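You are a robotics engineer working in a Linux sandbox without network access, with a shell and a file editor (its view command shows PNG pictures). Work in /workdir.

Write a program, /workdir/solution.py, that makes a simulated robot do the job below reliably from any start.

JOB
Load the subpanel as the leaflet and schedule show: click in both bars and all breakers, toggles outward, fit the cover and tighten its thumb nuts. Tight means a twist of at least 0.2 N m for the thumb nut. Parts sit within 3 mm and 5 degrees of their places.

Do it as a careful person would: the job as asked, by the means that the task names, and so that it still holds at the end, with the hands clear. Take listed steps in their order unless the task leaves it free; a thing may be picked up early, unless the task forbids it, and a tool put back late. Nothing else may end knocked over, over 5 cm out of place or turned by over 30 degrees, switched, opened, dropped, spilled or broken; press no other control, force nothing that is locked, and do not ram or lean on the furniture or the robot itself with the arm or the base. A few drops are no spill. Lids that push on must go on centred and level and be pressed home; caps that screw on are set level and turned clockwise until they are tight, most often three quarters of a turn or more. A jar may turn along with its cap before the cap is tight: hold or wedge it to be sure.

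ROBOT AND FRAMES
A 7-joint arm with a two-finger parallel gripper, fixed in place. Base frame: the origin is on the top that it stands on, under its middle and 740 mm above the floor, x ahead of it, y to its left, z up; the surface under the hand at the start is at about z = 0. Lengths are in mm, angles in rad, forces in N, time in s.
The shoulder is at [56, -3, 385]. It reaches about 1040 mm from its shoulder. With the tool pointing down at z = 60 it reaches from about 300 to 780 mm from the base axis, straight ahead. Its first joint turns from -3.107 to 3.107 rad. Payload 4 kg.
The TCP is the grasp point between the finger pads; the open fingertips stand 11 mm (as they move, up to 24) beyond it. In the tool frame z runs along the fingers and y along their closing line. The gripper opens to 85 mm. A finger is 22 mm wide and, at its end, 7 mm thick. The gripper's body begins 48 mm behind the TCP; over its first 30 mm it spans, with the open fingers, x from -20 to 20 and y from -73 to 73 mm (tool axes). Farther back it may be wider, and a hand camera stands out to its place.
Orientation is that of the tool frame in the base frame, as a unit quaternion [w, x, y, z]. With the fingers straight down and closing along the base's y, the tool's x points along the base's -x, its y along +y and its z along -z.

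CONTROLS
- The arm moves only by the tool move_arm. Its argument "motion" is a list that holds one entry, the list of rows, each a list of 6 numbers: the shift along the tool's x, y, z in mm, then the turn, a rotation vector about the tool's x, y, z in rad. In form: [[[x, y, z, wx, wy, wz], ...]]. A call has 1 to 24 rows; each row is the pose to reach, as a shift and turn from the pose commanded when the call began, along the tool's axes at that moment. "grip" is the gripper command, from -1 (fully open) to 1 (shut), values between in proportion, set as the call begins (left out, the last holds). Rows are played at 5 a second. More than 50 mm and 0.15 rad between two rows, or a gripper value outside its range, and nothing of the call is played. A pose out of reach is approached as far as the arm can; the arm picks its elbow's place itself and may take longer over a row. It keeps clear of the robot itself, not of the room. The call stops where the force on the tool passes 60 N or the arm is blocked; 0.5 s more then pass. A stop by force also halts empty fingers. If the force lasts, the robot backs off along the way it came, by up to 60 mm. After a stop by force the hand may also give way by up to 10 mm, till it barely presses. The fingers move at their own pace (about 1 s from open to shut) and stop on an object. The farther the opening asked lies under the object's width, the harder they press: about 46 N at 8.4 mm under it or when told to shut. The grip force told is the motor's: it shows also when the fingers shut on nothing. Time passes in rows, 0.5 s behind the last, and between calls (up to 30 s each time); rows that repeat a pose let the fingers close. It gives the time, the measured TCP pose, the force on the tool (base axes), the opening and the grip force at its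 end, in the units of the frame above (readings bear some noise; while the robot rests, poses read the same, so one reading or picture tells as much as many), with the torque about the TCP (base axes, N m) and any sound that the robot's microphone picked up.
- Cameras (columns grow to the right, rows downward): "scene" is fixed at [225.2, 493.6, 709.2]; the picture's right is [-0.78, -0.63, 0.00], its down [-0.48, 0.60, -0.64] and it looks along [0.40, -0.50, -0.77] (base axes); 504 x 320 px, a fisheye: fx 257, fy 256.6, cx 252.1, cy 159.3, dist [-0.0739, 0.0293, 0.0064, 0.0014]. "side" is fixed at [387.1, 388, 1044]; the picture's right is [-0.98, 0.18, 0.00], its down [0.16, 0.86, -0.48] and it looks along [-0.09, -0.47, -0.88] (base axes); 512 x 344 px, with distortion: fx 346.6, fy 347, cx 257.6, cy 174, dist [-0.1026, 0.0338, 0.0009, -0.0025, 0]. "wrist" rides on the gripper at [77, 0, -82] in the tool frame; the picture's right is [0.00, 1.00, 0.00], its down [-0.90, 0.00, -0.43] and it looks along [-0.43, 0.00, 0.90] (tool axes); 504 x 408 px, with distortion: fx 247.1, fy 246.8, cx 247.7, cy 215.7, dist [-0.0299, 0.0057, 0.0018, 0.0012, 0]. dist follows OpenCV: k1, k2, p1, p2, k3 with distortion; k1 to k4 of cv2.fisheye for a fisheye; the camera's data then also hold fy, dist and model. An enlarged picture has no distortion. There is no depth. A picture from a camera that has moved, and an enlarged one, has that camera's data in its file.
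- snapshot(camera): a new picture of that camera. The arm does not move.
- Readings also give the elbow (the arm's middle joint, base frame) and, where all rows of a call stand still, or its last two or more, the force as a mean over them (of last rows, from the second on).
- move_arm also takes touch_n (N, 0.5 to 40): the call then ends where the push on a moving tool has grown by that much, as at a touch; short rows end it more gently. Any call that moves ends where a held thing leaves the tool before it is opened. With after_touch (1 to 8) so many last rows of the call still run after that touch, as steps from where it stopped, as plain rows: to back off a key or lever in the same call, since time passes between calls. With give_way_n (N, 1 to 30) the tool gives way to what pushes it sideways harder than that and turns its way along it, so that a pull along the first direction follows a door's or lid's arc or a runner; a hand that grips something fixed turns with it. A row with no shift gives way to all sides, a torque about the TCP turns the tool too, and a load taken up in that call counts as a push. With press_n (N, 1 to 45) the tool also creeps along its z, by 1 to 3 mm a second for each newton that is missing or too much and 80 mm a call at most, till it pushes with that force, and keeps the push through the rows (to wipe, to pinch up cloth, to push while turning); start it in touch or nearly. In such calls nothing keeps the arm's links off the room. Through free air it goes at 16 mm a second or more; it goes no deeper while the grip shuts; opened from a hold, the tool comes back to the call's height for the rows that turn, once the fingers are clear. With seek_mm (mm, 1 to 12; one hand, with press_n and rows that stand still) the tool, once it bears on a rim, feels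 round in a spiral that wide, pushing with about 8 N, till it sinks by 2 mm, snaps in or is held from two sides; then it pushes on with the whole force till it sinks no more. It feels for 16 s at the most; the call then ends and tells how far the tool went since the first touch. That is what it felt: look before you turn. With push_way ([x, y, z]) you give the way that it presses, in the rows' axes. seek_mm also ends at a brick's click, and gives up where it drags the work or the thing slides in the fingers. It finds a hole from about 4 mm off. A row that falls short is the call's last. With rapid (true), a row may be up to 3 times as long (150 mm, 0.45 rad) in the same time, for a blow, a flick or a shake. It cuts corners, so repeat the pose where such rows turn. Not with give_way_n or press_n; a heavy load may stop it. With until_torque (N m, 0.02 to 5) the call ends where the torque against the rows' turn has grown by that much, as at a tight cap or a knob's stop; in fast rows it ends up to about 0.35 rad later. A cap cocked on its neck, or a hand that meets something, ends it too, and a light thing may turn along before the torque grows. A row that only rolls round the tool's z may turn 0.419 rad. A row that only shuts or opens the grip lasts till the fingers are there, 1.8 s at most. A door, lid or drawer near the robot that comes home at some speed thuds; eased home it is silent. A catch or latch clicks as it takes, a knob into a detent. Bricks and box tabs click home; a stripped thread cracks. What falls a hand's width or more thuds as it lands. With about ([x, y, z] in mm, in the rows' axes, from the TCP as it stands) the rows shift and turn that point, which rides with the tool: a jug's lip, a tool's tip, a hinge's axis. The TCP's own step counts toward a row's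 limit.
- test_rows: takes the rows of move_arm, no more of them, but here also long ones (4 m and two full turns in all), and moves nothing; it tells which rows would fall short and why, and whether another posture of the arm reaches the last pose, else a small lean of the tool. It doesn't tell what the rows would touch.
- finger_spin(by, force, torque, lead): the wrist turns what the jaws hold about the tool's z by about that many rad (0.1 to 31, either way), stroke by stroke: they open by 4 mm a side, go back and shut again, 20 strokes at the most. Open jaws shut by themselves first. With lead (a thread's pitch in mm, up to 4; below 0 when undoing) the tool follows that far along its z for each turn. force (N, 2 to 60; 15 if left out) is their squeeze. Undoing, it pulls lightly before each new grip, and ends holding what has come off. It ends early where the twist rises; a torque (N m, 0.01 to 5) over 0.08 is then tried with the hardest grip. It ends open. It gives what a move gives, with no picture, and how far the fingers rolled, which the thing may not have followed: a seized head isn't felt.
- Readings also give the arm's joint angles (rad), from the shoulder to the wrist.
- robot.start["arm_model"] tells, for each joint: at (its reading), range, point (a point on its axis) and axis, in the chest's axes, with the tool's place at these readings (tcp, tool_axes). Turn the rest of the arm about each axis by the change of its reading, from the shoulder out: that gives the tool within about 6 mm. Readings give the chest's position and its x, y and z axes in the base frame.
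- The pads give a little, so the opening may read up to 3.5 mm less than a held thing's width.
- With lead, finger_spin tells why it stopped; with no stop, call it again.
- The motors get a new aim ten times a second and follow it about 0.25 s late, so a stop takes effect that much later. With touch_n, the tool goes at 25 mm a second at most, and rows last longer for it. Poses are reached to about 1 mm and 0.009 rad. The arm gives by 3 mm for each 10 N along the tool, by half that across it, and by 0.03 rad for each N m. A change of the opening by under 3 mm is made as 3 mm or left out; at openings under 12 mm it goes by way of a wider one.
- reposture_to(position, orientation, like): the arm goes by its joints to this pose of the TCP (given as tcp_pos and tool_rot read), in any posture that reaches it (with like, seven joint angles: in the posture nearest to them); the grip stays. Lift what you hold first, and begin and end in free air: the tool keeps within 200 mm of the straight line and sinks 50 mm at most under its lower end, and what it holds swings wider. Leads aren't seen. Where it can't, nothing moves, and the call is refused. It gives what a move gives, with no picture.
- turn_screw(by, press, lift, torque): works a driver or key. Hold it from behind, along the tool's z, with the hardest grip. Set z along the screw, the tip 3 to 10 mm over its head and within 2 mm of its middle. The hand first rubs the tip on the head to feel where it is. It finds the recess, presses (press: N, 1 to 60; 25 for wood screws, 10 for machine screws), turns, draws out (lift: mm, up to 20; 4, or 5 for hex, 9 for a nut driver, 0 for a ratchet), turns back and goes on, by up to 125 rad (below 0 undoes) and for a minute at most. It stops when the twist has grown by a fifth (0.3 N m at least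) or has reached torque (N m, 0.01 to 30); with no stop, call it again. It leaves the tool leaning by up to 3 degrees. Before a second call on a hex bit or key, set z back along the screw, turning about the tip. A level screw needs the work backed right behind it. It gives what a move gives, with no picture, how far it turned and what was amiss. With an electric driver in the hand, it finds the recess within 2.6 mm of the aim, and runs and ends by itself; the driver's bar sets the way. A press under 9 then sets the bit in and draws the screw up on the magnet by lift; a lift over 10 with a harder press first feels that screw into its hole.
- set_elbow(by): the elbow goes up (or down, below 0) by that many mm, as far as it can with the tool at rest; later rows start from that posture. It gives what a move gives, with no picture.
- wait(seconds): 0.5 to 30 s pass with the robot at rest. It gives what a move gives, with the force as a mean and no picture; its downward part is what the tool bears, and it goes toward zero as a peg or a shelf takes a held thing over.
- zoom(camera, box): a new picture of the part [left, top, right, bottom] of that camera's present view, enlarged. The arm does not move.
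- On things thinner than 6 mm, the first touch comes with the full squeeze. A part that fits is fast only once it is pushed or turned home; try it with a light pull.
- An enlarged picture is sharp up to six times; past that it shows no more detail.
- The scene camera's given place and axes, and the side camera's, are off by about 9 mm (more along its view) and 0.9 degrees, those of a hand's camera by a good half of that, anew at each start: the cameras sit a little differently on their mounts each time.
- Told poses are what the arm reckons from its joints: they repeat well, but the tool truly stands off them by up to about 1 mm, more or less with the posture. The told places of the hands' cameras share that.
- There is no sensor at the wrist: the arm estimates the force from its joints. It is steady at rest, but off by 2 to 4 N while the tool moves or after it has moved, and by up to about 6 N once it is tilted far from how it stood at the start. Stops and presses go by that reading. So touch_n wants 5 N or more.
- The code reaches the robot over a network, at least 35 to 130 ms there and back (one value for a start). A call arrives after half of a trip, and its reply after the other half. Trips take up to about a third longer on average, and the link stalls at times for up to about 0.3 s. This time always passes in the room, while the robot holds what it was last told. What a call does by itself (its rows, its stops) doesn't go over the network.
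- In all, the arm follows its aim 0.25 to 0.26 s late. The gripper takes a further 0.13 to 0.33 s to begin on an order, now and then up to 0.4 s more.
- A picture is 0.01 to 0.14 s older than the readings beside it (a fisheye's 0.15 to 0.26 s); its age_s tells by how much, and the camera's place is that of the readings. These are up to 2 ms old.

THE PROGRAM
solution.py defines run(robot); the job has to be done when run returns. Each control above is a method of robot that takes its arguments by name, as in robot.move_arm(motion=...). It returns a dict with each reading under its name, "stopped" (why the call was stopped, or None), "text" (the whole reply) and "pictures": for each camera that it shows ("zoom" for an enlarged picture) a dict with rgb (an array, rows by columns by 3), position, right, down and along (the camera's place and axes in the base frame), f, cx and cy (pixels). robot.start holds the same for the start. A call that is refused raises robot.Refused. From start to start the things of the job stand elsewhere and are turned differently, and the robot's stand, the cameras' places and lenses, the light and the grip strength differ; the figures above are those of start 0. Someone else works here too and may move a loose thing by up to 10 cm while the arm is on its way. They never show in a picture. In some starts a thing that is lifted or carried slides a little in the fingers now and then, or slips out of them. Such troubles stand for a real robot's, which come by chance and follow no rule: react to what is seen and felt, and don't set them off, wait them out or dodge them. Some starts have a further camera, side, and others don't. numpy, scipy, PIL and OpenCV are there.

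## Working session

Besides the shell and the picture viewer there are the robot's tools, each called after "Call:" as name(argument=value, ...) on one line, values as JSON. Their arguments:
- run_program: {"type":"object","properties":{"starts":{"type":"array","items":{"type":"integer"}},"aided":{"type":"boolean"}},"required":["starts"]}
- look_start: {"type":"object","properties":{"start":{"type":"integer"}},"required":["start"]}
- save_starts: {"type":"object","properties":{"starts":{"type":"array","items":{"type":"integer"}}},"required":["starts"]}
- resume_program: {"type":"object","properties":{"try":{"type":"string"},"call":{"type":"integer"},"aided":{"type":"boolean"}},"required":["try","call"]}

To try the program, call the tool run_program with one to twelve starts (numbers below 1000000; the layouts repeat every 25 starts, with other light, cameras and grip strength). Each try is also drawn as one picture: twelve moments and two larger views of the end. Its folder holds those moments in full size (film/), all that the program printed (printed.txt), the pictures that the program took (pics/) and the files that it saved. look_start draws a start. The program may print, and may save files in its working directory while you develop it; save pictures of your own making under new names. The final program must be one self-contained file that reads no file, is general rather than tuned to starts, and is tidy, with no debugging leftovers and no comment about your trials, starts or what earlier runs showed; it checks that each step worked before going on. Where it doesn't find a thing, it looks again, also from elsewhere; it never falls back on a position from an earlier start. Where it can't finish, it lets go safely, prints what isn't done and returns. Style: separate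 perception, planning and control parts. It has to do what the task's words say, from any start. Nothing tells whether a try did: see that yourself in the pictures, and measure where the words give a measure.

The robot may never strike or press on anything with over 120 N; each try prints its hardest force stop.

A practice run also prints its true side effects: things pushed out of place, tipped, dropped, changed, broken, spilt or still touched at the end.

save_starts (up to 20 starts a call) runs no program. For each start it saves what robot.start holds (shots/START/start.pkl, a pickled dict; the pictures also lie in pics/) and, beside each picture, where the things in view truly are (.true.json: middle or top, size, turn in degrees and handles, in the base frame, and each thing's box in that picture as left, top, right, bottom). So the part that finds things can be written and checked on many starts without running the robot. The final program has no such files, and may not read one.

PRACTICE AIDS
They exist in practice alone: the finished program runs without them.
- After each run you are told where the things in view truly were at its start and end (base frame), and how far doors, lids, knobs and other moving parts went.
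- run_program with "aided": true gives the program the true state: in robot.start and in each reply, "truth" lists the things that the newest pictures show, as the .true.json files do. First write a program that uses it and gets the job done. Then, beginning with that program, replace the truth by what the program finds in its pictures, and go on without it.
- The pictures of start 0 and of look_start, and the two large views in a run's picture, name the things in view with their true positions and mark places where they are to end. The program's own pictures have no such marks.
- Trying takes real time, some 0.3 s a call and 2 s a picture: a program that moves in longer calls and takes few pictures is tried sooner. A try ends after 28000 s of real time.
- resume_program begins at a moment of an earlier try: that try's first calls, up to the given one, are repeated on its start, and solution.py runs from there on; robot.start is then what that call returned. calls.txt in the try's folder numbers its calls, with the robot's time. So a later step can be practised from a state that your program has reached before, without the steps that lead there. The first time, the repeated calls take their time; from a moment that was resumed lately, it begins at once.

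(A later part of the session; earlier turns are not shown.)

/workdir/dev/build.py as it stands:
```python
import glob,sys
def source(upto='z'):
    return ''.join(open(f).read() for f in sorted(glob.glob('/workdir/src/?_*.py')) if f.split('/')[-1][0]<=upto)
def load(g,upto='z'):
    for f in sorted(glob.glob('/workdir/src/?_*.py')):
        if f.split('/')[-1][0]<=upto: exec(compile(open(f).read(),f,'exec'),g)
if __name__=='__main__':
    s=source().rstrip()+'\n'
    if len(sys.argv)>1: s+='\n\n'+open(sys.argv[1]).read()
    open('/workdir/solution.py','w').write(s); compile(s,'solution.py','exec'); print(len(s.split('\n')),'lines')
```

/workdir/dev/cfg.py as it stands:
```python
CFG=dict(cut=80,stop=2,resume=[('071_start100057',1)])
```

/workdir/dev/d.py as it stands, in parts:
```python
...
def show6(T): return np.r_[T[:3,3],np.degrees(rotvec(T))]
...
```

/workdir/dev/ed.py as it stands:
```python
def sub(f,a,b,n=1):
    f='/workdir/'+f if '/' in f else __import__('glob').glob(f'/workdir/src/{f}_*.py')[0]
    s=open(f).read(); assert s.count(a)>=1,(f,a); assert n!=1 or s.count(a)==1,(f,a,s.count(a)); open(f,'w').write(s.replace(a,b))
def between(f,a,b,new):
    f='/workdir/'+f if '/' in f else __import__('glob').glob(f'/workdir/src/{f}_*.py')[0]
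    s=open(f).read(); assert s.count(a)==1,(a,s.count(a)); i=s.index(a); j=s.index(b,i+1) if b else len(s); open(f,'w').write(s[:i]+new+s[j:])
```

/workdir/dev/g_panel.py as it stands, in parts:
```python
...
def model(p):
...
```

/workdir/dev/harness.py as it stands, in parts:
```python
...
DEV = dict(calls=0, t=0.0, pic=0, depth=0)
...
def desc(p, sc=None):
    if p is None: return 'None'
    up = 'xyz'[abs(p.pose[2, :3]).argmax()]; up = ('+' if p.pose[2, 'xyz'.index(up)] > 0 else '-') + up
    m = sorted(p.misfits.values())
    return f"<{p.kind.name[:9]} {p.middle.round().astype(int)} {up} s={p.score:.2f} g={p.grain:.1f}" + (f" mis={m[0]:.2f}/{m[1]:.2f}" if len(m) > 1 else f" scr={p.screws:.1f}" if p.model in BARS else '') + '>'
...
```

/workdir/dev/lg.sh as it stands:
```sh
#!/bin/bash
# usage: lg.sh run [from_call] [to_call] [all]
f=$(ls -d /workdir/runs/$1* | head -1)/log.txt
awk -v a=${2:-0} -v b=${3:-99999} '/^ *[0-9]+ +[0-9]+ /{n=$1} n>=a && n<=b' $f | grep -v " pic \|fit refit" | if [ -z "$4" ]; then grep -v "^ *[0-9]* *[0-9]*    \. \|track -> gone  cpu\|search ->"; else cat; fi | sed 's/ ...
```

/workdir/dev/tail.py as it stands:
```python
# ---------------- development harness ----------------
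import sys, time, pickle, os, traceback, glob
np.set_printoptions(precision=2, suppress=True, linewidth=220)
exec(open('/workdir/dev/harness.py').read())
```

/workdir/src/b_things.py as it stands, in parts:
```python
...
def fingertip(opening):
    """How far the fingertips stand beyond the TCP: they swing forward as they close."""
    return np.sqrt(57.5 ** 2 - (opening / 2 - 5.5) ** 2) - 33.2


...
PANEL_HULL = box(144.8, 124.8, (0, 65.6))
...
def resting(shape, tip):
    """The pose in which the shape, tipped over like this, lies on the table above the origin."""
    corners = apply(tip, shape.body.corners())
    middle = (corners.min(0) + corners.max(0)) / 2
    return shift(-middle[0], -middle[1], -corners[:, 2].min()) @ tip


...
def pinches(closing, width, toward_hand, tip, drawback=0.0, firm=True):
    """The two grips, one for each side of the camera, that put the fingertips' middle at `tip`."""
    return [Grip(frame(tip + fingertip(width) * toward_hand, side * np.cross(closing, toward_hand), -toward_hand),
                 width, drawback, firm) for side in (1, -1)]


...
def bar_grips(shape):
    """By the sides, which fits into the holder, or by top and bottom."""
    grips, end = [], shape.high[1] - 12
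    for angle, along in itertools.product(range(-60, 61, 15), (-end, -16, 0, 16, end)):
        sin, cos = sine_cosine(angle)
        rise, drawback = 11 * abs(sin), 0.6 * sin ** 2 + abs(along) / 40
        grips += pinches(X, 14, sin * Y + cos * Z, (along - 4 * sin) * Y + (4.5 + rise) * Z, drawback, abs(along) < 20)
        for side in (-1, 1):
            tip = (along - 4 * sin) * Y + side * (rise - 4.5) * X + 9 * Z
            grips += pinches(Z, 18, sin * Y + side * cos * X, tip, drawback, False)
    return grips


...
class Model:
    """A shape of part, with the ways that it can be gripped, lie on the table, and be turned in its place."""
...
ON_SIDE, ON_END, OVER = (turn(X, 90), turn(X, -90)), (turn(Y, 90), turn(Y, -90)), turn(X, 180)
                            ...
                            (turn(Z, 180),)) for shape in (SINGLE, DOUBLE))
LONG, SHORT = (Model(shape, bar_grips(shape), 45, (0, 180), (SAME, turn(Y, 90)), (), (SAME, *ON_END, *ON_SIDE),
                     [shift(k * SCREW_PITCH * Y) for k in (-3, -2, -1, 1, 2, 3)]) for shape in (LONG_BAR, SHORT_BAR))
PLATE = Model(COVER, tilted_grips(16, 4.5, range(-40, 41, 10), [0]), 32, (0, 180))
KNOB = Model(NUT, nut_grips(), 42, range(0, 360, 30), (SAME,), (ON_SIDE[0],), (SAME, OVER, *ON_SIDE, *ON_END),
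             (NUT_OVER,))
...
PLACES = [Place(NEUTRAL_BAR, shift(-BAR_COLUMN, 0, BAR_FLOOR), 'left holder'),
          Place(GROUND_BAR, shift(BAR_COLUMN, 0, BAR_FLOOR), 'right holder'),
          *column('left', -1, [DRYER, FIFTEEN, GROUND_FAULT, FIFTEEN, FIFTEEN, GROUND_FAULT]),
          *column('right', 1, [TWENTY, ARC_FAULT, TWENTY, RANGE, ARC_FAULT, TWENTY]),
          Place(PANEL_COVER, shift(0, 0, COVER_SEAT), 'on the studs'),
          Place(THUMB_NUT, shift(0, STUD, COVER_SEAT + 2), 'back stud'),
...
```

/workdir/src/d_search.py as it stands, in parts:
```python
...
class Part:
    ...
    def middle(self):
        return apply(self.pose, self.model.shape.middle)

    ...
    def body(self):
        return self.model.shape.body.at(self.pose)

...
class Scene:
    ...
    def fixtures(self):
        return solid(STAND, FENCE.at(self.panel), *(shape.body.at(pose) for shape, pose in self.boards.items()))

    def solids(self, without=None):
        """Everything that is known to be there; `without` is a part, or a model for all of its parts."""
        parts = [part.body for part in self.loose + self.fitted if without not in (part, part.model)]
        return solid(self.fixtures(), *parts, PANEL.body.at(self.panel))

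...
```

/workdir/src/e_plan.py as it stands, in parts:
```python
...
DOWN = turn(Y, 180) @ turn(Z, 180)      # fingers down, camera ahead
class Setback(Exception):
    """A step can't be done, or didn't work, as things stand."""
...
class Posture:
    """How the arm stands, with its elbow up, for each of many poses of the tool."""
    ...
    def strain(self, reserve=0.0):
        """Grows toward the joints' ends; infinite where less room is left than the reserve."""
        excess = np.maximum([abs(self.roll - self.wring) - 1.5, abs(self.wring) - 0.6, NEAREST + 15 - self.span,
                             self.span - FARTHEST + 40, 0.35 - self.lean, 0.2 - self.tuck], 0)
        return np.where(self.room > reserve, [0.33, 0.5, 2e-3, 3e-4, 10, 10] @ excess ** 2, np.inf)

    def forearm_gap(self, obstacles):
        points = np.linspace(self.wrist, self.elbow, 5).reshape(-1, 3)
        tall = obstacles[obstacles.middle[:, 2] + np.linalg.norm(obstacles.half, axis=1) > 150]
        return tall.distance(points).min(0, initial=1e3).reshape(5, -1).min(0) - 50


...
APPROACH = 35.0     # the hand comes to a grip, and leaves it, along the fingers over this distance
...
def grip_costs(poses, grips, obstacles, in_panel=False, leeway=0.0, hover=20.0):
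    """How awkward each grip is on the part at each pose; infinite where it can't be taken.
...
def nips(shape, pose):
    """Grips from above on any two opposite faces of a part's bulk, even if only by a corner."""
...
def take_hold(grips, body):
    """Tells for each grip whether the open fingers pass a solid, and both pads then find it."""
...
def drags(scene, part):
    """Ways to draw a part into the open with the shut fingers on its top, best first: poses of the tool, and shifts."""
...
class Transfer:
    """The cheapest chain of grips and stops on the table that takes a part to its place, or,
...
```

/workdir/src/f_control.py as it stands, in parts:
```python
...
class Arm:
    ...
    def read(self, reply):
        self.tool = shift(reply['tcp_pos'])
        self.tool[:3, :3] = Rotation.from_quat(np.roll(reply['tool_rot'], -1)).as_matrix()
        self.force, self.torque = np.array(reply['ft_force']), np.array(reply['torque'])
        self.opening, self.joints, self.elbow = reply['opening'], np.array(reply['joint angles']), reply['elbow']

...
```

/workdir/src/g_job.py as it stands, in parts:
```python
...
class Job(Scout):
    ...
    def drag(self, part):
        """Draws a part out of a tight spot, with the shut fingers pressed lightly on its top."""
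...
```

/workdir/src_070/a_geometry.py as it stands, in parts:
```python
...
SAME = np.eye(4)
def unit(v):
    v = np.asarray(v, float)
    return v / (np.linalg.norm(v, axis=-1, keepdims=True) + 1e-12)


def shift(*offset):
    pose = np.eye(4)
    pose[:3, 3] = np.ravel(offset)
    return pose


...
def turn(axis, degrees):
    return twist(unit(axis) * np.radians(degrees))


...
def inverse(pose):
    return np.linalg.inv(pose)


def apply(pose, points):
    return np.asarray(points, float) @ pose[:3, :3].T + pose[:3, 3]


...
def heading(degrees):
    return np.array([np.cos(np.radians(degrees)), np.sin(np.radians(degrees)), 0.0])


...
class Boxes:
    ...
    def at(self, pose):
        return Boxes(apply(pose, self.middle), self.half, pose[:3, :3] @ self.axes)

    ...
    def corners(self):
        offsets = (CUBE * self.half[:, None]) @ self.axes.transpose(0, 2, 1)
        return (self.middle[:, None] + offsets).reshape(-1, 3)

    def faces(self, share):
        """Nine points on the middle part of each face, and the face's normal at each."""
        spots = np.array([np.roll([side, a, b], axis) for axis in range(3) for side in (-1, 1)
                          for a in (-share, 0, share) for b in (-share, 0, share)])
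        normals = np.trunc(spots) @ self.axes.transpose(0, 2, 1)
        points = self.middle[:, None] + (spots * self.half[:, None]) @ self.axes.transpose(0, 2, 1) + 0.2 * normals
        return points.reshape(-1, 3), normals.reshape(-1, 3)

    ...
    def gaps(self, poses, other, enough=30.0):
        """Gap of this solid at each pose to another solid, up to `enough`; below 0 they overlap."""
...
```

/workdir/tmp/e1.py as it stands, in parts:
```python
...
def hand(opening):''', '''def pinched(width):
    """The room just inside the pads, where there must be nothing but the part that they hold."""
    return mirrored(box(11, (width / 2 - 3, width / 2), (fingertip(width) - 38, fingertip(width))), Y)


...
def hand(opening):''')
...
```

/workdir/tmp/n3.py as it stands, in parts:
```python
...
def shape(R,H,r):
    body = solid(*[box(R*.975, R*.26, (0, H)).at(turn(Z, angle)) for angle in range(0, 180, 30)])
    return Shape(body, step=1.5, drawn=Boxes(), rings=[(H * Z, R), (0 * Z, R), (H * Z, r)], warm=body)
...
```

```bash
cd /workdir && W=170 dev/lg.sh 074_start100057 215 300 | grep -v "fit confirm\|track ->" | head -60
```

```text
 226 525 pick_up -> w=14 tilt=75 cpu=2.2
 229 530 SETBACK it slipped out of the fingers
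 229 530 PRINT ground bar, right holder: it slipped out of the fingers; trying again
 229 530 recover 
 233 536 inspect <ground ba [369 -20 9] +z s=0.70 g=1.4 scr=0.2>
 242 562 inspect -> <ground ba [370 -20 8] -z s=0.62 g=0.2 scr=0.3> cpu=6.0
 242 562 pick_up <ground ba [370 -20 8] -z s=0.62 g=0.2 scr=0.3>
 242 562 doubt_neighbours <ground ba [370 -20 8] -z s=0.62 g=0.2 scr=0.3>
 242 562 doubt_neighbours -> ('<ground ba [370 -20 8] -z s=0.62 g=0.2 scr=0.3>', 16) cpu=0.0
 242 562 drag <ground ba [370 -20 8] -z s=0.62 g=0.2 scr=0.3>
 250 599 drag -> ('<ground ba [302 -38 8] -z s=0.62 g=0.2 scr=0.3>', 16) cpu=4.9
 250 599 SETBACK there was no room for the fingers
 250 599 PRINT ground bar, right holder: there was no room for the fingers; trying again
 250 599 recover 
 250 599 check_panel [307.8 138.6 0. -0. 0. -89.4]
 253 604 fit track_panel s=0.23 seen=0.68 [12.9 14.4 0. -0. 0. 0.1]
 253 604 fit track_panel s=0.23 seen=0.68 [12.9 -5.5 0. -0. 0. 0.1]
 253 604 fit track_panel s=0.28 seen=0.67 [12.9 -0.3 0. -0. 0. 0. ]
 253 604 fit track_panel s=0.22 seen=0.67 [12.9 5.3 0. 0. 0. -0.1]
 253 604 fit track_panel s=0.21 seen=0.67 [ 12.9 -11.6 0. 0. 0. -0. ]
 253 604 fit track_panel s=0.23 seen=0.68 [-7. 14.4 -0. -0. 0. 0.1]
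 253 604 fit track_panel s=0.23 seen=0.68 [-7. -5.5 -0. -0. 0. 0.1]
 253 604 fit track_panel s=0.28 seen=0.67 [-7. -0.2 -0. 0. 0. -0. ]
 253 604 fit track_panel s=0.22 seen=0.67 [-7.1 5.3 -0. 0. 0. -0.1]
 253 604 fit track_panel s=0.21 seen=0.67 [ -7. -11.6 -0. 0. 0. -0. ]
 253 604 fit track_panel s=0.34 seen=0.66 [ -0. -10.8 -0. -0. 0. 0. ]
 253 604 fit track_panel s=0.39 seen=0.67 [-0. -5.5 -0. -0. 0. 0. ]
 253 604 fit track_panel s=0.50 seen=0.67 [-0. -0. -0. 0. 0. -0.1]
 253 604 fit track_panel s=0.39 seen=0.66 [ 0. 5.3 0. 0. 0. -0. ]
 253 604 fit track_panel s=0.36 seen=0.66 [ 0.1 -11.6 0. 0. 0. -0.1]
 253 604 fit track_panel s=0.22 seen=0.64 [ 8.8 -10.8 0. -0. 0. 0.1]
 253 604 fit track_panel s=0.24 seen=0.64 [ 8.8 -5.4 0. -0. 0. 0.1]
 253 604 fit track_panel s=0.28 seen=0.64 [ 0.1 -0.1 0. -0. 0. 0.3]
 253 604 fit track_panel s=0.23 seen=0.64 [ 8.8 5.3 0. -0. 0. 0.1]
 253 604 fit track_panel s=0.22 seen=0.64 [ 8.8 -11.8 0. -0. 0. 0.2]
 253 604 fit track_panel s=0.22 seen=0.64 [-11.2 -10.8 -0. -0. 0. 0.1]
 253 604 fit track_panel s=0.24 seen=0.64 [-11.1 -5.4 -0. -0. 0. 0.1]
 253 604 fit track_panel s=0.29 seen=0.64 [-11.2 -0.1 -0. -0. 0. 0.2]
 253 604 fit track_panel s=0.23 seen=0.64 [-11.2 5.3 -0. -0. 0. 0.1]
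 253 604 fit track_panel s=0.22 seen=0.64 [-11.2 -11.6 -0. -0. 0. 0.1]
 253 604 check_panel -> [307.8 138.6 0. -0. 0. -89.4] cpu=3.5
 253 604 inspect <ground ba [302 -38 8] -z s=0.62 g=0.2 scr=0.3>
 258 619 inspect -> <ground ba [302 -38 8] -z s=0.52 g=0.3 scr=1.8> cpu=7.5
 258 619 pick_up <ground ba [302 -38 8] -z s=0.52 g=0.3 scr=1.8>
 258 619 doubt_neighbours <ground ba [302 -38 8] -z s=0.52 g=0.3 scr=1.8>
 258 619 doubt_neighbours -> ('<ground ba [302 -38 8] -z s=0.52 g=0.3 scr=1.8>', 16) cpu=0.0
 258 619 drag <ground ba [302 -38 8] -z s=0.52 g=0.3 scr=1.8>
 263 644 drag -> ('<ground ba [233 -39 8] -z s=0.52 g=0.3 scr=1.8>', 16) cpu=3.9
 263 644 SETBACK there was no room for the fingers
 263 644 PRINT ground bar, right holder: there was no room for the fingers; trying again
 263 644 recover 
 263 644 inspect <ground ba [233 -39 8] -z s=0.52 g=0.3 scr=1.8>
 270 660 inspect -> <ground ba [232 -38 8] -z s=0.69 g=0.2 scr=0.3> cpu=10.0
 270 660 pick_up <ground ba [232 -38 8] -z s=0.69 g=0.2 scr=0.3>
 270 660 doubt_neighbours <ground ba [232 -38 8] -z s=0.69 g=0.2 scr=0.3>
 270 660 doubt_neighbours -> ('<ground ba [232 -38 8] -z s=0.69 g=0.2 scr=0.3>', 16) cpu=0.0
 270 660 drag <ground ba [232 -38 8] -z s=0.69 g=0.2 scr=0.3>
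 276 692 drag -> ('<ground ba [302 -39 8] -z s=0.69 g=0.2 scr=0.3>', 16) cpu=3.4
 276 692 SETBACK there was no room for the fingers
 276 692 PRINT ground bar, right holder: there was no room for the fingers; trying again
```

View /workdir/runs/074_start100057/film.png

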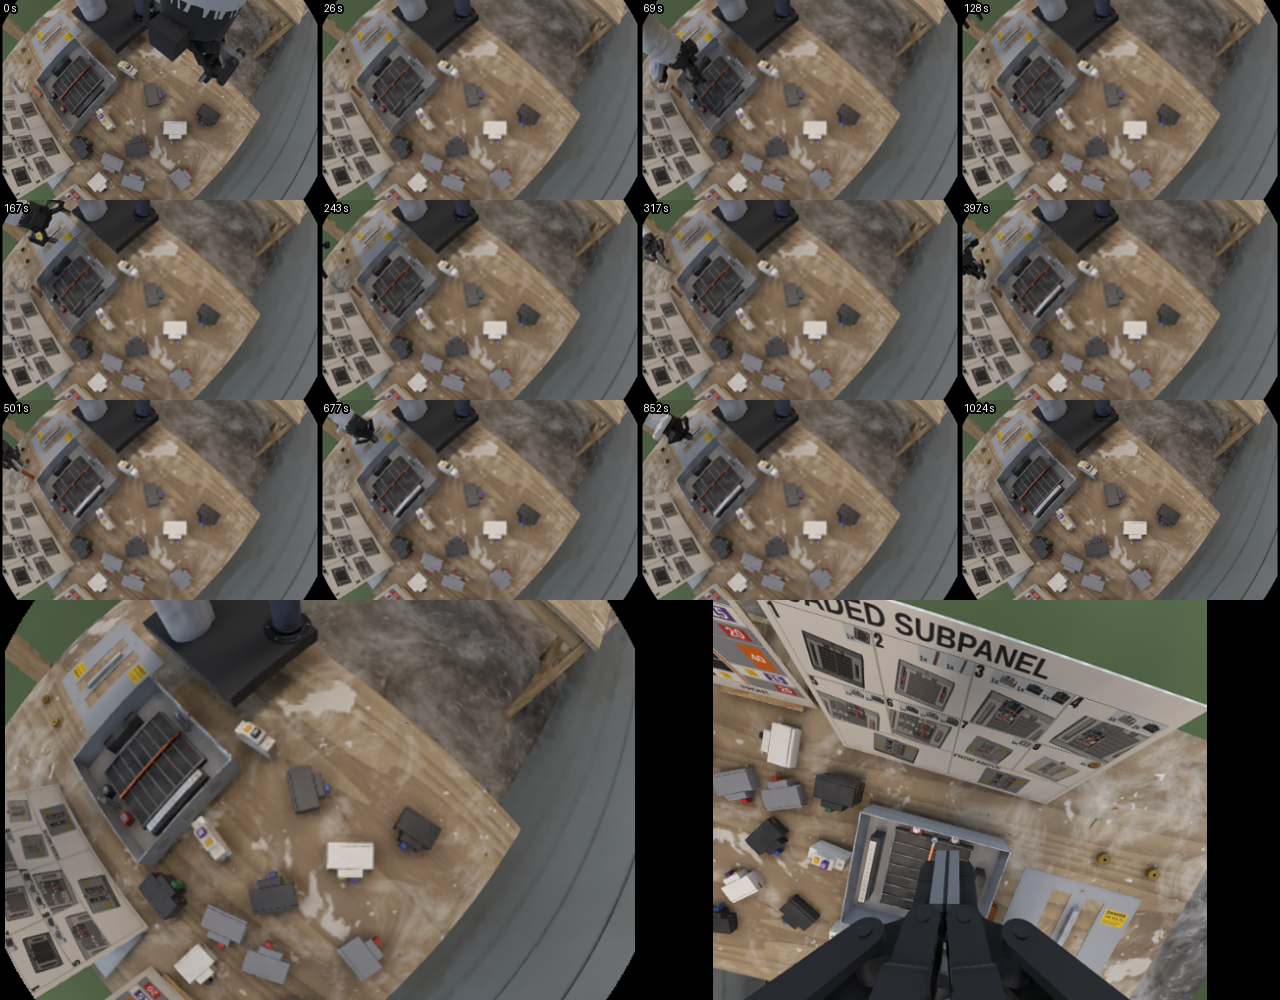

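```bash
cd /workdir && cat > tmp/e3.py <<'EOF'
exec(open('/workdir/dev/ed.py').read())
between('e', '''    options = []
    for way in (70 * heading''', '''    return [option[1:]''', '''    options = []
    for angle, length in itertools.product(range(0, 360, 15), (70, 130, 190)):
        way, steps = length * heading(angle), np.array([shift(k * heading(angle)) for k in range(0, length + 1, 10)])
        room = body.gaps(steps, obstacles, 80)
        if room.min() > min(room[0], 2) - 1 and (length == 70 or room[-1] > room[-7] + 10):
            costs = np.where(shut.gaps(tools, body) > -0.5, tools[:, 2, 2] - room[-1] / 20 + length / 120, np.inf)
            costs -= (tools[:, :3, 3] + fingertip(0) * tools[:, :3, 2] - part.middle) @ unit(way) / 30  # pull, not push
            for poses in (tools @ shift(-APPROACH * Z), tools, *(step @ tools for step in steps[:2:-3])):
                if (alive := np.isfinite(costs)).any():
                    posture = Posture(poses[alive])
                    clear = (shut.gaps(poses[alive], obstacles, 5) > 3) & (posture.forearm_gap(obstacles) > 15)
                    costs[alive] += np.where(clear, posture.strain() / (length / 30 + 2), np.inf)
            options += [(costs[k], tools[k], way) for k in np.argsort(costs)[:2] if np.isfinite(costs[k])]
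''')
EOF
python tmp/e3.py; cat > tmp/t9.py <<'EOF'
import sys; sys.path.insert(0,'/workdir/dev'); from d import *
for n in (242,258,270):
    v=RV('074_start100057',n); sc=v.scene; p=[p for p in sc.loose if p.model is SHORT][0]
    t=time.time(); o=drags(sc,p); print(desc(p),len(o),round(time.time()-t,1),[(w.round(),round(np.degrees(np.arccos(-T[2,2])))) for T,w in o[:5]])
EOF
python tmp/t9.py; ls dev
```

```text
<ground ba [370 -20   8] -z s=0.59 g=0.2 scr=0.4> 16 2.0 [(array([-68., -18.,   0.]), 30), (array([-68., -18.,   0.]), 30), (array([165., -95.,   0.]), 30), (array([165., -95.,   0.]), 30), (array([ 68., -18.,   0.]), 30)]
<ground ba [302 -38   8] -z s=0.62 g=0.2 scr=0.3> 12 1.7 [(array([-70.,   0.,   0.]), 30), (array([-70.,   0.,   0.]), 30), (array([70.,  0.,  0.]), 15), (array([70.,  0.,  0.]), 15), (array([-68., -18.,   0.]), 30)]
<ground ba [232 -38   8] -z s=0.43 g=0.2 scr=0.1> 8 1.3 [(array([70.,  0.,  0.]), 30), (array([70.,  0.,  0.]), 30), (array([68., 18.,  0.]), 30), (array([68., 18.,  0.]), 30), (array([ 68., -18.,   0.]), 30)]
__pycache__
anom.py
ba.py
build.py
cfg.py
d.py
drops.py
ed.py
efit.py
g_br.py
g_br2.py
g_c.py
g_c2.py
g_pan2.py
g_panel.py
geo.py
harness.py
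kin0.py
layouts.py
lg.sh
lib.py
low.sh
mos.py
nuts.sh
nutstat.py
nutstat2.py
pcal.py
presses.py
probe_tail.py
seatstat.py
seatstat2.py
slips.py
t1.py
t2.py
t_any.py
t_any2.py
t_any3.py
t_b.py
t_b2.py
t_b3.py
t_b4.py
t_big.py
t_board.py
t_cal.py
t_cal2.py
t_col.py
t_cov.py
t_drop.py
t_fail.py
t_fail2.py
t_hand.py
t_id.py
t_inst.py
t_j.py
t_lg.py
t_lg2.py
t_mem.py
t_miss.py
t_nut.py
t_nut2.py
t_plan.py
t_ring.py
t_route.py
t_scene.py
t_skew.py
t_skew2.py
t_small.py
t_sp.py
t_sp2.py
t_sv.py
t_true.py
t_truth.py
t_vote.py
t_where.py
t_x.py
tail.py
tightstat.py
tri.py
v_hold.py
v_miss.py
v_ov.py
x1.py
x_at.py
x_drop.py
x_drop2.py
x_drop3.py
x_dropcover.py
x_flip.py
x_nut.py
x_tight.py
```

```bash
cd /workdir && cat > tmp/e3.py <<'EOF'
exec(open('/workdir/dev/ed.py').read())
between('e', '''def drags(scene, part):''', '''class Transfer:''', '''def ways_to_drag(part, obstacles):
    """The shifts over the table that are open to a part, each with how poor a spot to grip it this leads to."""
    grips = nips(part.model.shape, part.pose)
    grips = [grips[k] for k in np.flatnonzero(take_hold(grips, part.model.shape.body))]
    grips = grips[::len(grips) // 150 + 1]
    for way in map(heading, range(0, 360, 15)):
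        room = part.body.gaps(np.array([shift(k * way) for k in range(0, 191, 10)]), obstacles, 80)
        for length in (70, 130, 190):
            if room[:length // 10 + 1].min() > min(room[0], 2) - 1:
                usable = np.isfinite(grip_costs(shift(length * way) @ part.pose, grips, obstacles)).mean()
                yield length * way, length / 120 - room[length // 10] / 40 - min(30 * usable, 3)
                if usable > 0.1:
                    break


def drags(scene, part):
    """Ways to draw a part into the open with the shut fingers on its top, best first: poses of the tool, and shifts."""
    obstacles, body, shut = scene.solids(without=part), part.body, hand(0)
    spots, normals = body[body.half.prod(1).argmax()].faces(0.7)
    turns = [turn(Z, swing) @ turn(Y, slant) @ turn(Z, roll) @ DOWN
             for slant in range(0, 61, 15) for swing in range(0, 360, 30) for roll in range(0, 360, 90)]
    tips = [shut[[0, 7]].at(pose).corners() for pose in turns]
    tips = [tip[tip[:, 2] < tip[:, 2].min() + 0.1].mean(0) for tip in tips]
    tools = np.array([shift(spot - tip) @ pose
                      for spot in spots[normals[:, 2] > 0.7] for pose, tip in zip(turns, tips)])
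    tools, options = tools[shut.gaps(tools, body) > -0.5], []
    for way, poorness in ways_to_drag(part, obstacles):
        lead = (tools[:, :3, 3] + fingertip(0) * tools[:, :3, 2] - part.middle) @ unit(way)     # pull, rather than push
        costs, shares = poorness + tools[:, 2, 2] - lead / 30, np.linspace(0, 1, int(np.linalg.norm(way) / 30) + 1)
        for poses in (tools @ shift(-APPROACH * Z), *(shift(share * way) @ tools for share in shares)):
            if (left := np.isfinite(costs)).any():
                posture = Posture(poses[left])
                clear = (shut.gaps(poses[left], obstacles, 5) > 3) & (posture.forearm_gap(obstacles) > 15)
                costs[left] += np.where(clear, posture.strain() / (len(shares) + 1), np.inf)
        options += [(costs[k], tools[k], way) for k in np.argsort(costs)[:2] if np.isfinite(costs[k])]
    return [option[1:] for option in sorted(options, key=lambda option: option[0])]


''')
EOF
python tmp/e3.py; python tmp/t9.py; cat dev/t_drop.py | head -50
```

```text
<ground ba [370 -20   8] -z s=0.59 g=0.2 scr=0.4> 22 3.3 [(array([-68., -18.,   0.]), 30), (array([-68., -18.,   0.]), 30), (array([ 68., -18.,   0.]), 30), (array([ 68., -18.,   0.]), 30), (array([70.,  0.,  0.]), 30)]
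<ground ba [302 -38   8] -z s=0.62 g=0.2 scr=0.3> 14 2.3 [(array([-70.,   0.,   0.]), 30), (array([-70.,   0.,   0.]), 30), (array([70.,  0.,  0.]), 15), (array([70.,  0.,  0.]), 15), (array([-68., -18.,   0.]), 30)]
<ground ba [232 -38   8] -z s=0.43 g=0.2 scr=0.1> 12 2.0 [(array([70.,  0.,  0.]), 30), (array([70.,  0.,  0.]), 30), (array([-68., -18.,   0.]), 45), (array([-68., -18.,   0.]), 45), (array([68., 18.,  0.]), 30)]
import re,sys,glob,pickle,numpy as np
for d in sorted(sum([glob.glob(f'/workdir/runs/{r}_*') for r in sys.argv[1:]],[])):
    L=open(d+'/log.txt').read().split('\n'); t0=p0=None; path=0
    try: panel=pickle.load(open(d+'/state00.pkl','rb'))['scene']['panel']
    except: continue
    for i,l in enumerate(L):
        m=re.match(r' *(\d+) +(\d+) +\. (\S+).* p \[([^\]]*)\]',l)
        if m: p=np.array(m[4].split(),float); t=int(m[2]); pp=p
        if 'pick_up ->' in l: t0,p0=t,p; g=l.split('->')[1].split('cpu')[0]
        if m and 'held thing left' in l and t0:
            q=(np.linalg.inv(panel)@np.r_[p,1])[:3]
            print(d[-11:],m[1],g,f'dt={t-t0} dist={np.linalg.norm(p-p0):.0f} rows={m[3]}',re.search('in row (\d+)',l)[1],'panel',q.round())
```

```bash
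cd /workdir && cat > tmp/t9b.py <<'EOF'
import sys; sys.path.insert(0,'/workdir/dev'); from d import *
for n in (242,258):
    v=RV('074_start100057',n); sc=v.scene; p=[p for p in sc.loose if p.model is SHORT][0]
    ob=sc.solids(without=p)
    print(desc(p),show6(p.pose),[(w[:2].round(),round(c,1)) for w,c in ways_to_drag(p,ob)])
    for w in ([68,-18,0],[130,0,0],[165,-95,0],[-68,-18,0]):
        q=replace(p,pose=shift(*w)@p.pose); T=Transfer(sc,p,PLACES[1]); print(w,len(T.grips(q)))
print([desc(p) for p in sc.loose if np.linalg.norm(p.middle-[400,-50,0])<300])
EOF
python tmp/t9b.py
```

```text
<ground ba [370 -20   8] -z s=0.59 g=0.2 scr=0.4> [ 370.04  -20.4    17.   -128.02  126.53    0.  ] [(array([70.,  0.]), np.float64(0.4)), (array([-70.,   0.]), np.float64(0.4)), (array([-130.,    0.]), np.float64(0.9)), (array([-190.,    0.]), np.float64(1.4)), (array([-68., -18.]), np.float64(0.0)), (array([-126.,  -34.]), np.float64(0.9)), (array([-61., -35.]), np.float64(0.5)), (array([ 61., -35.]), np.float64(0.4)), (array([113., -65.]), np.float64(0.6)), (array([165., -95.]), np.float64(0.4)), (array([ 68., -18.]), np.float64(-0.0))]
[68, -18, 0] 1
[130, 0, 0] 0
[165, -95, 0] 7
[-68, -18, 0] 0
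<ground ba [302 -38   8] -z s=0.62 g=0.2 scr=0.3> [ 302.46  -38.06   17.   -128.05  126.51    0.  ] [(array([70.,  0.]), np.float64(0.0)), (array([130.,   0.]), np.float64(0.5)), (array([68., 18.]), np.float64(0.4)), (array([-68.,  18.]), np.float64(0.4)), (array([-70.,   0.]), np.float64(0.0)), (array([-68., -18.]), np.float64(0.5)), (array([ 68., -18.]), np.float64(0.5))]
[68, -18, 0] 0
[130, 0, 0] 1
[165, -95, 0] 36
[-68, -18, 0] 0
['<cover [ 261 -213    9] +z s=0.61 g=1.5>', '<thumb nut [ 456 -222    8] +z s=0.68 g=1.4>', '<thumb nut [ 453 -343    8] +z s=0.65 g=1.8>', '<ground ba [302 -38   8] -z s=0.62 g=0.2 scr=0.3>']
```

```bash
cd /workdir && cat > tmp/e4.py <<'EOF'
exec(open('/workdir/dev/ed.py').read())
sub('b', '''    """By the sides, which fits into the holder, or by top and bottom."""''', '''    """By the sides from above, which fits into the holder, or from below, or by top and bottom."""''')
sub('b', '''        for side in (-1, 1):
            tip = (along - 4 * sin) * Y + side''', '''        grips += pinches(X, 14, sin * Y - cos * Z, (along - 4 * sin) * Y + (12.5 - rise) * Z, drawback, False)
        for side in (-1, 1):
            tip = (along - 4 * sin) * Y + side''')
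sub('b', '''LONG, SHORT = (Model(shape, bar_grips(shape), 45, (0, 180), (SAME, turn(Y, 90)), (), (SAME, *ON_END, *ON_SIDE),
''', '''LONG, SHORT = (Model(shape, bar_grips(shape), 45, (0, 180), (SAME, ON_END[0]), (), (SAME, OVER, *ON_END, *ON_SIDE),
''')
sub('e', '''    grips = nips(part.model.shape, part.pose)
    grips = [grips[k] for k in np.flatnonzero(take_hold(grips, part.model.shape.body))]
    grips = grips[::len(grips) // 150 + 1]
''', '''''')
sub('e', '''                usable = np.isfinite(grip_costs(shift(length * way) @ part.pose, grips, obstacles)).mean()
                yield length * way, length / 120 - room[length // 10] / 40 - min(30 * usable, 3)
                if usable > 0.1:
''', '''                grips = np.isfinite(grip_costs(shift(length * way) @ part.pose, part.model.grips, obstacles)).sum()
                yield length * way, length / 120 - room[length // 10] / 40 - min(np.sqrt(grips), 3)
                if grips > 8:
''')
EOF
python tmp/e4.py; python tmp/t9b.py | cut -c1-600; python tmp/t9.py
cat > tmp/mc.py <<'EOF'
import sys; sys.path.insert(0,'/workdir/dev'); from d import *
seed=int(sys.argv[1]); rng=np.random.default_rng(seed)
runs=[r.split('/')[1] for r in sorted(glob.glob('runs/0[5-7][0-9]_*')) if len(glob.glob(r+'/state*.pkl'))==17]
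for it in range(int(sys.argv[2])):
    run=runs[rng.integers(len(runs))]; k=int(rng.choice([0,1,0,1,2,3,4,6,8,10,11,13,15,16]))
    sc,st=RS(run,k); place=PLACES[k]; ps=[p for p in sc.loose if p.kind is place.kind]
    if not ps: continue
    p=ps[0]; m=p.model; ob=sc.solids(without=p)
    tips={LONG:[SAME,OVER,*ON_END],SHORT:[SAME,OVER,*ON_END],KNOB:[SAME,OVER]}.get(m,[SAME,*ON_SIDE,*ON_SIDE,*ON_END])
    a,b=p.middle*(X+Y),sc.panel[:3,3]
    for _ in range(3000):
        spot=a+(b-a)*rng.uniform(0,1)+rng.normal(0,70,3)*(X+Y)
        pose=shift(spot)@turn(Z,rng.uniform(0,360))@resting(m.shape,tips[rng.integers(len(tips))])
        g=m.shape.body.gaps(pose,sc.fixtures()+PANEL_HULL.at(sc.panel))[0]
        if 0.5<g<30 and m.shape.body.gaps(pose,ob)[0]>0.5: break
    else: continue
    p.pose=pose; hist=[]; t=time.time(); d0=desc(p); rel=apply(inverse(sc.panel),p.middle).round()
    for n in range(5):
        gr=Transfer(sc,p,place).grips(p)
        if gr: hist.append(f'G{len(gr)}'); break
        o=drags(sc,p)
        if not o: hist.append('STUCK'); break
        hist.append(str(o[0][1][:2].round())); p.pose=shift(o[0][1])@p.pose
    else: hist.append('LOOP')
    print(seed,it,run,k,d0[:32],rel[:2],*hist,f'{time.time()-t:.0f}s',flush=True)
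    if not hist[-1].startswith('G'): pickle.dump((run,k,pose),open(f'tmp/mc_{seed}_{it}.pkl','wb'))
EOF
(timeout 540 python tmp/mc.py 1 80 > tmp/o0.txt &  timeout 540 python tmp/mc.py 2 80 > tmp/o1.txt; wait); cat tmp/o0.txt tmp/o1.txt | wc -l; cat tmp/o0.txt tmp/o1.txt | grep -v "\] G[0-9]* [0-9]*s$" | cut -c1-170;  cat tmp/o0.txt tmp/o1.txt | grep "\] \[.*\] \[.*G" | cut -c1-170
```

```text
<ground ba [370 -20   8] -z s=0.59 g=0.2 scr=0.4> [ 370.04  -20.4    17.   -128.02  126.53    0.  ] [(array([70.,  0.]), np.float64(-0.6)), (array([-70.,   0.]), np.float64(0.4)), (array([-130.,    0.]), np.float64(0.9)), (array([-190.,    0.]), np.float64(1.4)), (array([-68., -18.]), np.float64(0.0)), (array([-126.,  -34.]), np.float64(0.9)), (array([-61., -35.]), np.float64(0.5)), (array([ 61., -35.]), np.float64(-0.6)), (array([113., -65.]), np.float64(-0.8)), (array([165., -95.]), np.float64(-2.6)), (array([ 68., -18.]), np.float64(-1.4))]
[68, -18, 0] 95
[130, 0, 0] 82
[165, -95, 0] 10
[-68, -18, 0] 0
<ground ba [302 -38   8] -z s=0.62 g=0.2 scr=0.3> [ 302.46  -38.06   17.   -128.05  126.51    0.  ] [(array([70.,  0.]), np.float64(0.0)), (array([130.,   0.]), np.float64(-0.5)), (array([68., 18.]), np.float64(0.4)), (array([-68.,  18.]), np.float64(0.4)), (array([-70.,   0.]), np.float64(0.0)), (array([-68., -18.]), np.float64(0.5)), (array([ 68., -18.]), np.float64(0.5))]
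[68, -18, 0] 71
[130, 0, 0] 73
[165, -95, 0] 19
[-68, -18, 0] 33
['<cover [ 261 -213    9] +z s=0.61 g=1.5>', '<thumb nut [ 456 -222    8] +z s=0.68 g=1.4>', '<thumb nut [ 453 -343    8] +z s=0.65 g=1.8>', '<ground ba [302 -38   8] -z s=0.62 g=0.2 scr=0.3>']
<ground ba [370 -20   8] -z s=0.59 g=0.2 scr=0.4> 22 3.5 [(array([165., -95.,   0.]), 30), (array([165., -95.,   0.]), 30), (array([ 68., -18.,   0.]), 30), (array([ 68., -18.,   0.]), 30), (array([70.,  0.,  0.]), 30)]
<ground ba [302 -38   8] -z s=0.62 g=0.2 scr=0.3> 14 2.3 [(array([130.,   0.,   0.]), 15), (array([130.,   0.,   0.]), 15), (array([-70.,   0.,   0.]), 30), (array([-70.,   0.,   0.]), 30), (array([70.,  0.,  0.]), 15)]
<ground ba [232 -38   8] -z s=0.43 g=0.2 scr=0.1> 12 2.0 [(array([190.,   0.,   0.]), 30), (array([190.,   0.,   0.]), 15), (array([70.,  0.,  0.]), 30), (array([70.,  0.,  0.]), 30), (array([-68., -18.,   0.]), 45)]
160
1 75 058_start445 0 <neutral b [226 -23   9] +z s=0. [163. -65.] STUCK 5s
```

```bash
cd /workdir && cat tmp/o0.txt tmp/o1.txt | grep "\] \[.*G" | cut -c1-170; cat > tmp/t10.py <<'EOF'
import sys; sys.path.insert(0,'/workdir/dev'); from d import *
run,k,pose=pickle.load(open(sys.argv[1],'rb')); sc,st=RS(run,k); p=[p for p in sc.loose if p.kind is PLACES[k].kind][0]; p.pose=pose
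im=np.full((800,800,3),255,np.uint8); c=p.middle[:2]
B=sc.solids()
for C in sorted(B.corners().reshape(-1,8,3),key=lambda C:C[:,2].max()):
    h=cv2.convexHull(((C[:,:2]-c)*[1.3,-1.3]+400).astype(np.int32)); z=C[:,2].max()
    cv2.polylines(im,[h],True,(int(min(z*3,255)),0,int(max(255-z*3,0))),1)
cv2.imwrite('tmp/m.png',im)
print([(w[:2].round(),round(c,1)) for w,c in ways_to_drag(p,sc.solids(without=p))])
EOF
python tmp/t10.py tmp/mc_1_75.pkl
```

```text
1 32 058_start446 3 <15 A brea [137 164  12] +y s=0. [ -13. -173.] [-95. 165.] G9 10s
[]
```

View /workdir/tmp/m.png

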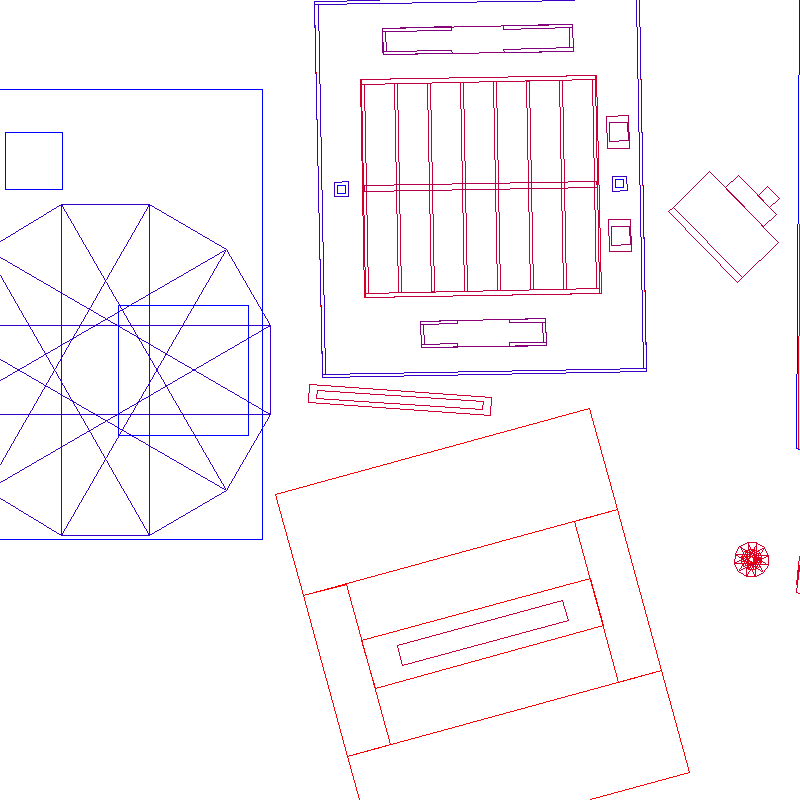

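```bash
cd /workdir && python - <<'EOF'
exec(open('/workdir/dev/ed.py').read())
sub('e','for length in (70, 130, 190):','for length in (30, 70, 130, 190):')
EOF
python tmp/t10.py tmp/mc_1_75.pkl | cut -c1-400; python tmp/t9.py; awk 'length>120{print FILENAME": "FNR}' src/*.py; python dev/build.py dev/tail.py
```

```text
[(array([30.,  0.]), np.float64(0.1)), (array([-26., -15.]), np.float64(0.2))]
<ground ba [370 -20   8] -z s=0.59 g=0.2 scr=0.4> 48 6.3 [(array([165., -95.,   0.]), 30), (array([165., -95.,   0.]), 30), (array([ 68., -18.,   0.]), 30), (array([ 68., -18.,   0.]), 30), (array([70.,  0.,  0.]), 30)]
<ground ba [302 -38   8] -z s=0.62 g=0.2 scr=0.3> 40 5.1 [(array([-30.,   0.,   0.]), 30), (array([-30.,   0.,   0.]), 30), (array([130.,   0.,   0.]), 15), (array([130.,   0.,   0.]), 15), (array([-29.,   8.,   0.]), 15)]
<ground ba [232 -38   8] -z s=0.43 g=0.2 scr=0.1> 36 4.8 [(array([-30.,   0.,   0.]), 30), (array([-30.,   0.,   0.]), 30), (array([-29.,   8.,   0.]), 30), (array([-29.,  -8.,   0.]), 30), (array([-29.,  -8.,   0.]), 30)]
2518 lines
```

Call:
resume_program(try="071_start100057", call=154)

```text
start 100057: the program ran to its end; ended at 509 s after 53 calls; force stops 0; side effects: none; picture: runs/075_start100057/film.png
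truly, at the start (base frame, mm): subpanel middle [309.0, 139.0, 42.0], turned -90.0 degrees; panel cover middle [261.0, -212.0, 9.0], turned -91.0 degrees; neutral bar middle [599.0, -153.0, 7.0], turned -171.0 degrees; ground bar middle [488.0, -13.0, 7.0], turned 13.0 degrees; dryer breaker middle [439.0, 345.0, 25.0], turned -91.0 degrees; fifteen amp breaker middle [298.0, 478.0, 12.0], turned -35.0 degrees; ground fault breaker middle [128.0, 271.0, 34.0], turned -80.0 degrees; fifteen amp breaker middle [60.0, 588.0, 12.0], turned 100.0 degrees; fifteen amp breaker middle [126.0, 401.0, 12.0], turned -123.0 degrees; ground fault breaker middle [503.0, 482.0, 12.0], turned 178.0 degrees; twenty amp breaker middle [271.0, 668.0, 12.0], turned -102.0 degrees; arc fault breaker middle [173.0, 538.0, 12.0], turned 132.0 degrees; twenty amp breaker middle [394.0, 556.0, 12.0], turned -65.0 degrees; range breaker middle [443.0, 671.0, 25.0], turned 130.0 degrees; arc fault breaker middle [307.0, 341.0, 34.0], turned -98.0 degrees; twenty amp breaker middle [410.0, 462.0, 12.0], turned 113.0 degrees
truly, at the end (base frame, mm): subpanel middle [309.0, 139.0, 42.0], turned -90.0 degrees; panel cover middle [261.0, -212.0, 9.0], turned -91.0 degrees; neutral bar middle [308.0, 252.0, 47.0], turned -90.0 degrees; ground bar middle [310.0, 26.0, 47.0], turned -90.0 degrees; dryer breaker middle [439.0, 345.0, 25.0], turned -91.0 degrees; fifteen amp breaker middle [298.0, 478.0, 12.0], turned -35.0 degrees; ground fault breaker middle [128.0, 271.0, 34.0], turned -80.0 degrees; fifteen amp breaker middle [60.0, 588.0, 12.0], turned 100.0 degrees; fifteen amp breaker middle [126.0, 401.0, 12.0], turned -123.0 degrees; ground fault breaker middle [503.0, 482.0, 12.0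], turned 178.0 degrees; twenty amp breaker middle [271.0, 668.0, 12.0], turned -102.0 degrees; arc fault breaker middle [173.0, 538.0, 12.0], turned 132.0 degrees; twenty amp breaker middle [394.0, 556.0, 12.0], turned -65.0 degrees; range breaker middle [443.0, 671.0, 25.0], turned 130.0 degrees; arc fault breaker middle [307.0, 341.0, 34.0], turned -98.0 degrees; twenty amp breaker middle [410.0, 462.0, 12.0], turned 113.0 degrees
ground bar, right holder: it slipped out of the fingers; trying again
Stopped: dev stop. Not done: dryer breaker (left column, place 1); 15 A breaker 
step 2 t=509 real=118
```

```bash
cd /workdir && python - <<'EOF'
exec(open('/workdir/dev/ed.py').read())
sub('e','yield length * way, length / 120 - room','yield length * way, abs(length - 70) / 120 - room')
EOF
python tmp/t9.py; cat > dev/x_drag.py <<'EOF'
_pick0 = Job.pick_up
_done = set()
def ways_to_drag(part, obstacles):
    for way in map(heading, range(0, 360, 15)):
        for length in (190, 130):
            room = part.body.gaps(np.array([shift(k * way) for k in range(0, length + 1, 10)]), obstacles, 80)
            if room.min() > 5 and np.linalg.norm((part.middle + length * way)[:2]) < 700:
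                yield length * way, -length / 30
def _pick(self, part, place):
    if place and DEV['step'] not in _done:
        _done.add(DEV['step']); self.drag(part); raise Setback('dev drag')
    return _pick0(self, part, place)
Job.pick_up = _pick
EOF
echo "CFG=dict(cut=80,stop=4,resume=[('071_start100057',1)],extra='/workdir/dev/x_drag.py')" > dev/cfg.py; python dev/build.py dev/tail.py
```

```text
<ground ba [370 -20   8] -z s=0.59 g=0.2 scr=0.4> 48 5.2 [(array([165., -95.,   0.]), 30), (array([165., -95.,   0.]), 30), (array([ 68., -18.,   0.]), 30), (array([ 68., -18.,   0.]), 30), (array([70.,  0.,  0.]), 30)]
<ground ba [302 -38   8] -z s=0.62 g=0.2 scr=0.3> 40 3.8 [(array([130.,   0.,   0.]), 15), (array([130.,   0.,   0.]), 15), (array([-70.,   0.,   0.]), 30), (array([-70.,   0.,   0.]), 30), (array([70.,  0.,  0.]), 15)]
<ground ba [232 -38   8] -z s=0.43 g=0.2 scr=0.1> 36 3.6 [(array([190.,   0.,   0.]), 30), (array([190.,   0.,   0.]), 15), (array([70.,  0.,  0.]), 30), (array([-30.,   0.,   0.]), 30), (array([70.,  0.,  0.]), 30)]
2518 lines
```

Call:
resume_program(try="071_start100057", call=154)

```text
start 100057: the program ran to its end; ended at 949 s after 269 calls; force stops 0; side effects: none; picture: runs/076_start100057/film.png
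truly, at the start (base frame, mm): subpanel middle [309.0, 139.0, 42.0], turned -90.0 degrees; panel cover middle [261.0, -212.0, 9.0], turned -91.0 degrees; neutral bar middle [599.0, -153.0, 7.0], turned -171.0 degrees; ground bar middle [488.0, -13.0, 7.0], turned 13.0 degrees; dryer breaker middle [439.0, 345.0, 25.0], turned -91.0 degrees; fifteen amp breaker middle [298.0, 478.0, 12.0], turned -35.0 degrees; ground fault breaker middle [128.0, 271.0, 34.0], turned -80.0 degrees; fifteen amp breaker middle [60.0, 588.0, 12.0], turned 100.0 degrees; fifteen amp breaker middle [126.0, 401.0, 12.0], turned -123.0 degrees; ground fault breaker middle [503.0, 482.0, 12.0], turned 178.0 degrees; twenty amp breaker middle [271.0, 668.0, 12.0], turned -102.0 degrees; arc fault breaker middle [173.0, 538.0, 12.0], turned 132.0 degrees; twenty amp breaker middle [394.0, 556.0, 12.0], turned -65.0 degrees; range breaker middle [443.0, 671.0, 25.0], turned 130.0 degrees; arc fault breaker middle [307.0, 341.0, 34.0], turned -98.0 degrees; twenty amp breaker middle [410.0, 462.0, 12.0], turned 113.0 degrees
truly, at the end (base frame, mm): subpanel middle [309.0, 139.0, 42.0], turned -90.0 degrees; panel cover middle [261.0, -212.0, 9.0], turned -91.0 degrees; neutral bar middle [308.0, 252.0, 47.0], turned -90.0 degrees; ground bar middle [310.0, 26.0, 47.0], turned 90.0 degrees; dryer breaker middle [372.0, 181.0, 48.0], turned -89.0 degrees; fifteen amp breaker middle [298.0, 478.0, 12.0], turned -35.0 degrees; ground fault breaker middle [128.0, 271.0, 34.0], turned -80.0 degrees; fifteen amp breaker middle [334.0, 180.0, 48.0], turned -90.0 degrees; fifteen amp breaker middle [-38.0, 307.0, 12.0], turned -122.0 degrees; ground fault breaker middle [503.0, 482.0, 12.0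], turned 178.0 degrees; twenty amp breaker middle [271.0, 668.0, 12.0], turned -102.0 degrees; arc fault breaker middle [173.0, 538.0, 12.0], turned 132.0 degrees; twenty amp breaker middle [394.0, 556.0, 12.0], turned -65.0 degrees; range breaker middle [443.0, 671.0, 25.0], turned 130.0 degrees; arc fault breaker middle [307.0, 341.0, 34.0], turned -98.0 degrees; twenty amp breaker middle [410.0, 462.0, 12.0], turned 113.0 degrees
ground bar, right holder: dev drag; trying again
dryer breaker, left column, place 1: the hand cannot get there; trying again
dryer breaker, left column, place 1: it slipped out of the fingers; trying again
15 A breaker, left column, place 2: dev drag; trying again
15 A breaker, left column, place 2: it does not go in; trying again
Stopped: dev stop. Not done: ground fault breaker (left column, place 3); 15 A b
step 4 t=949 real=512
```

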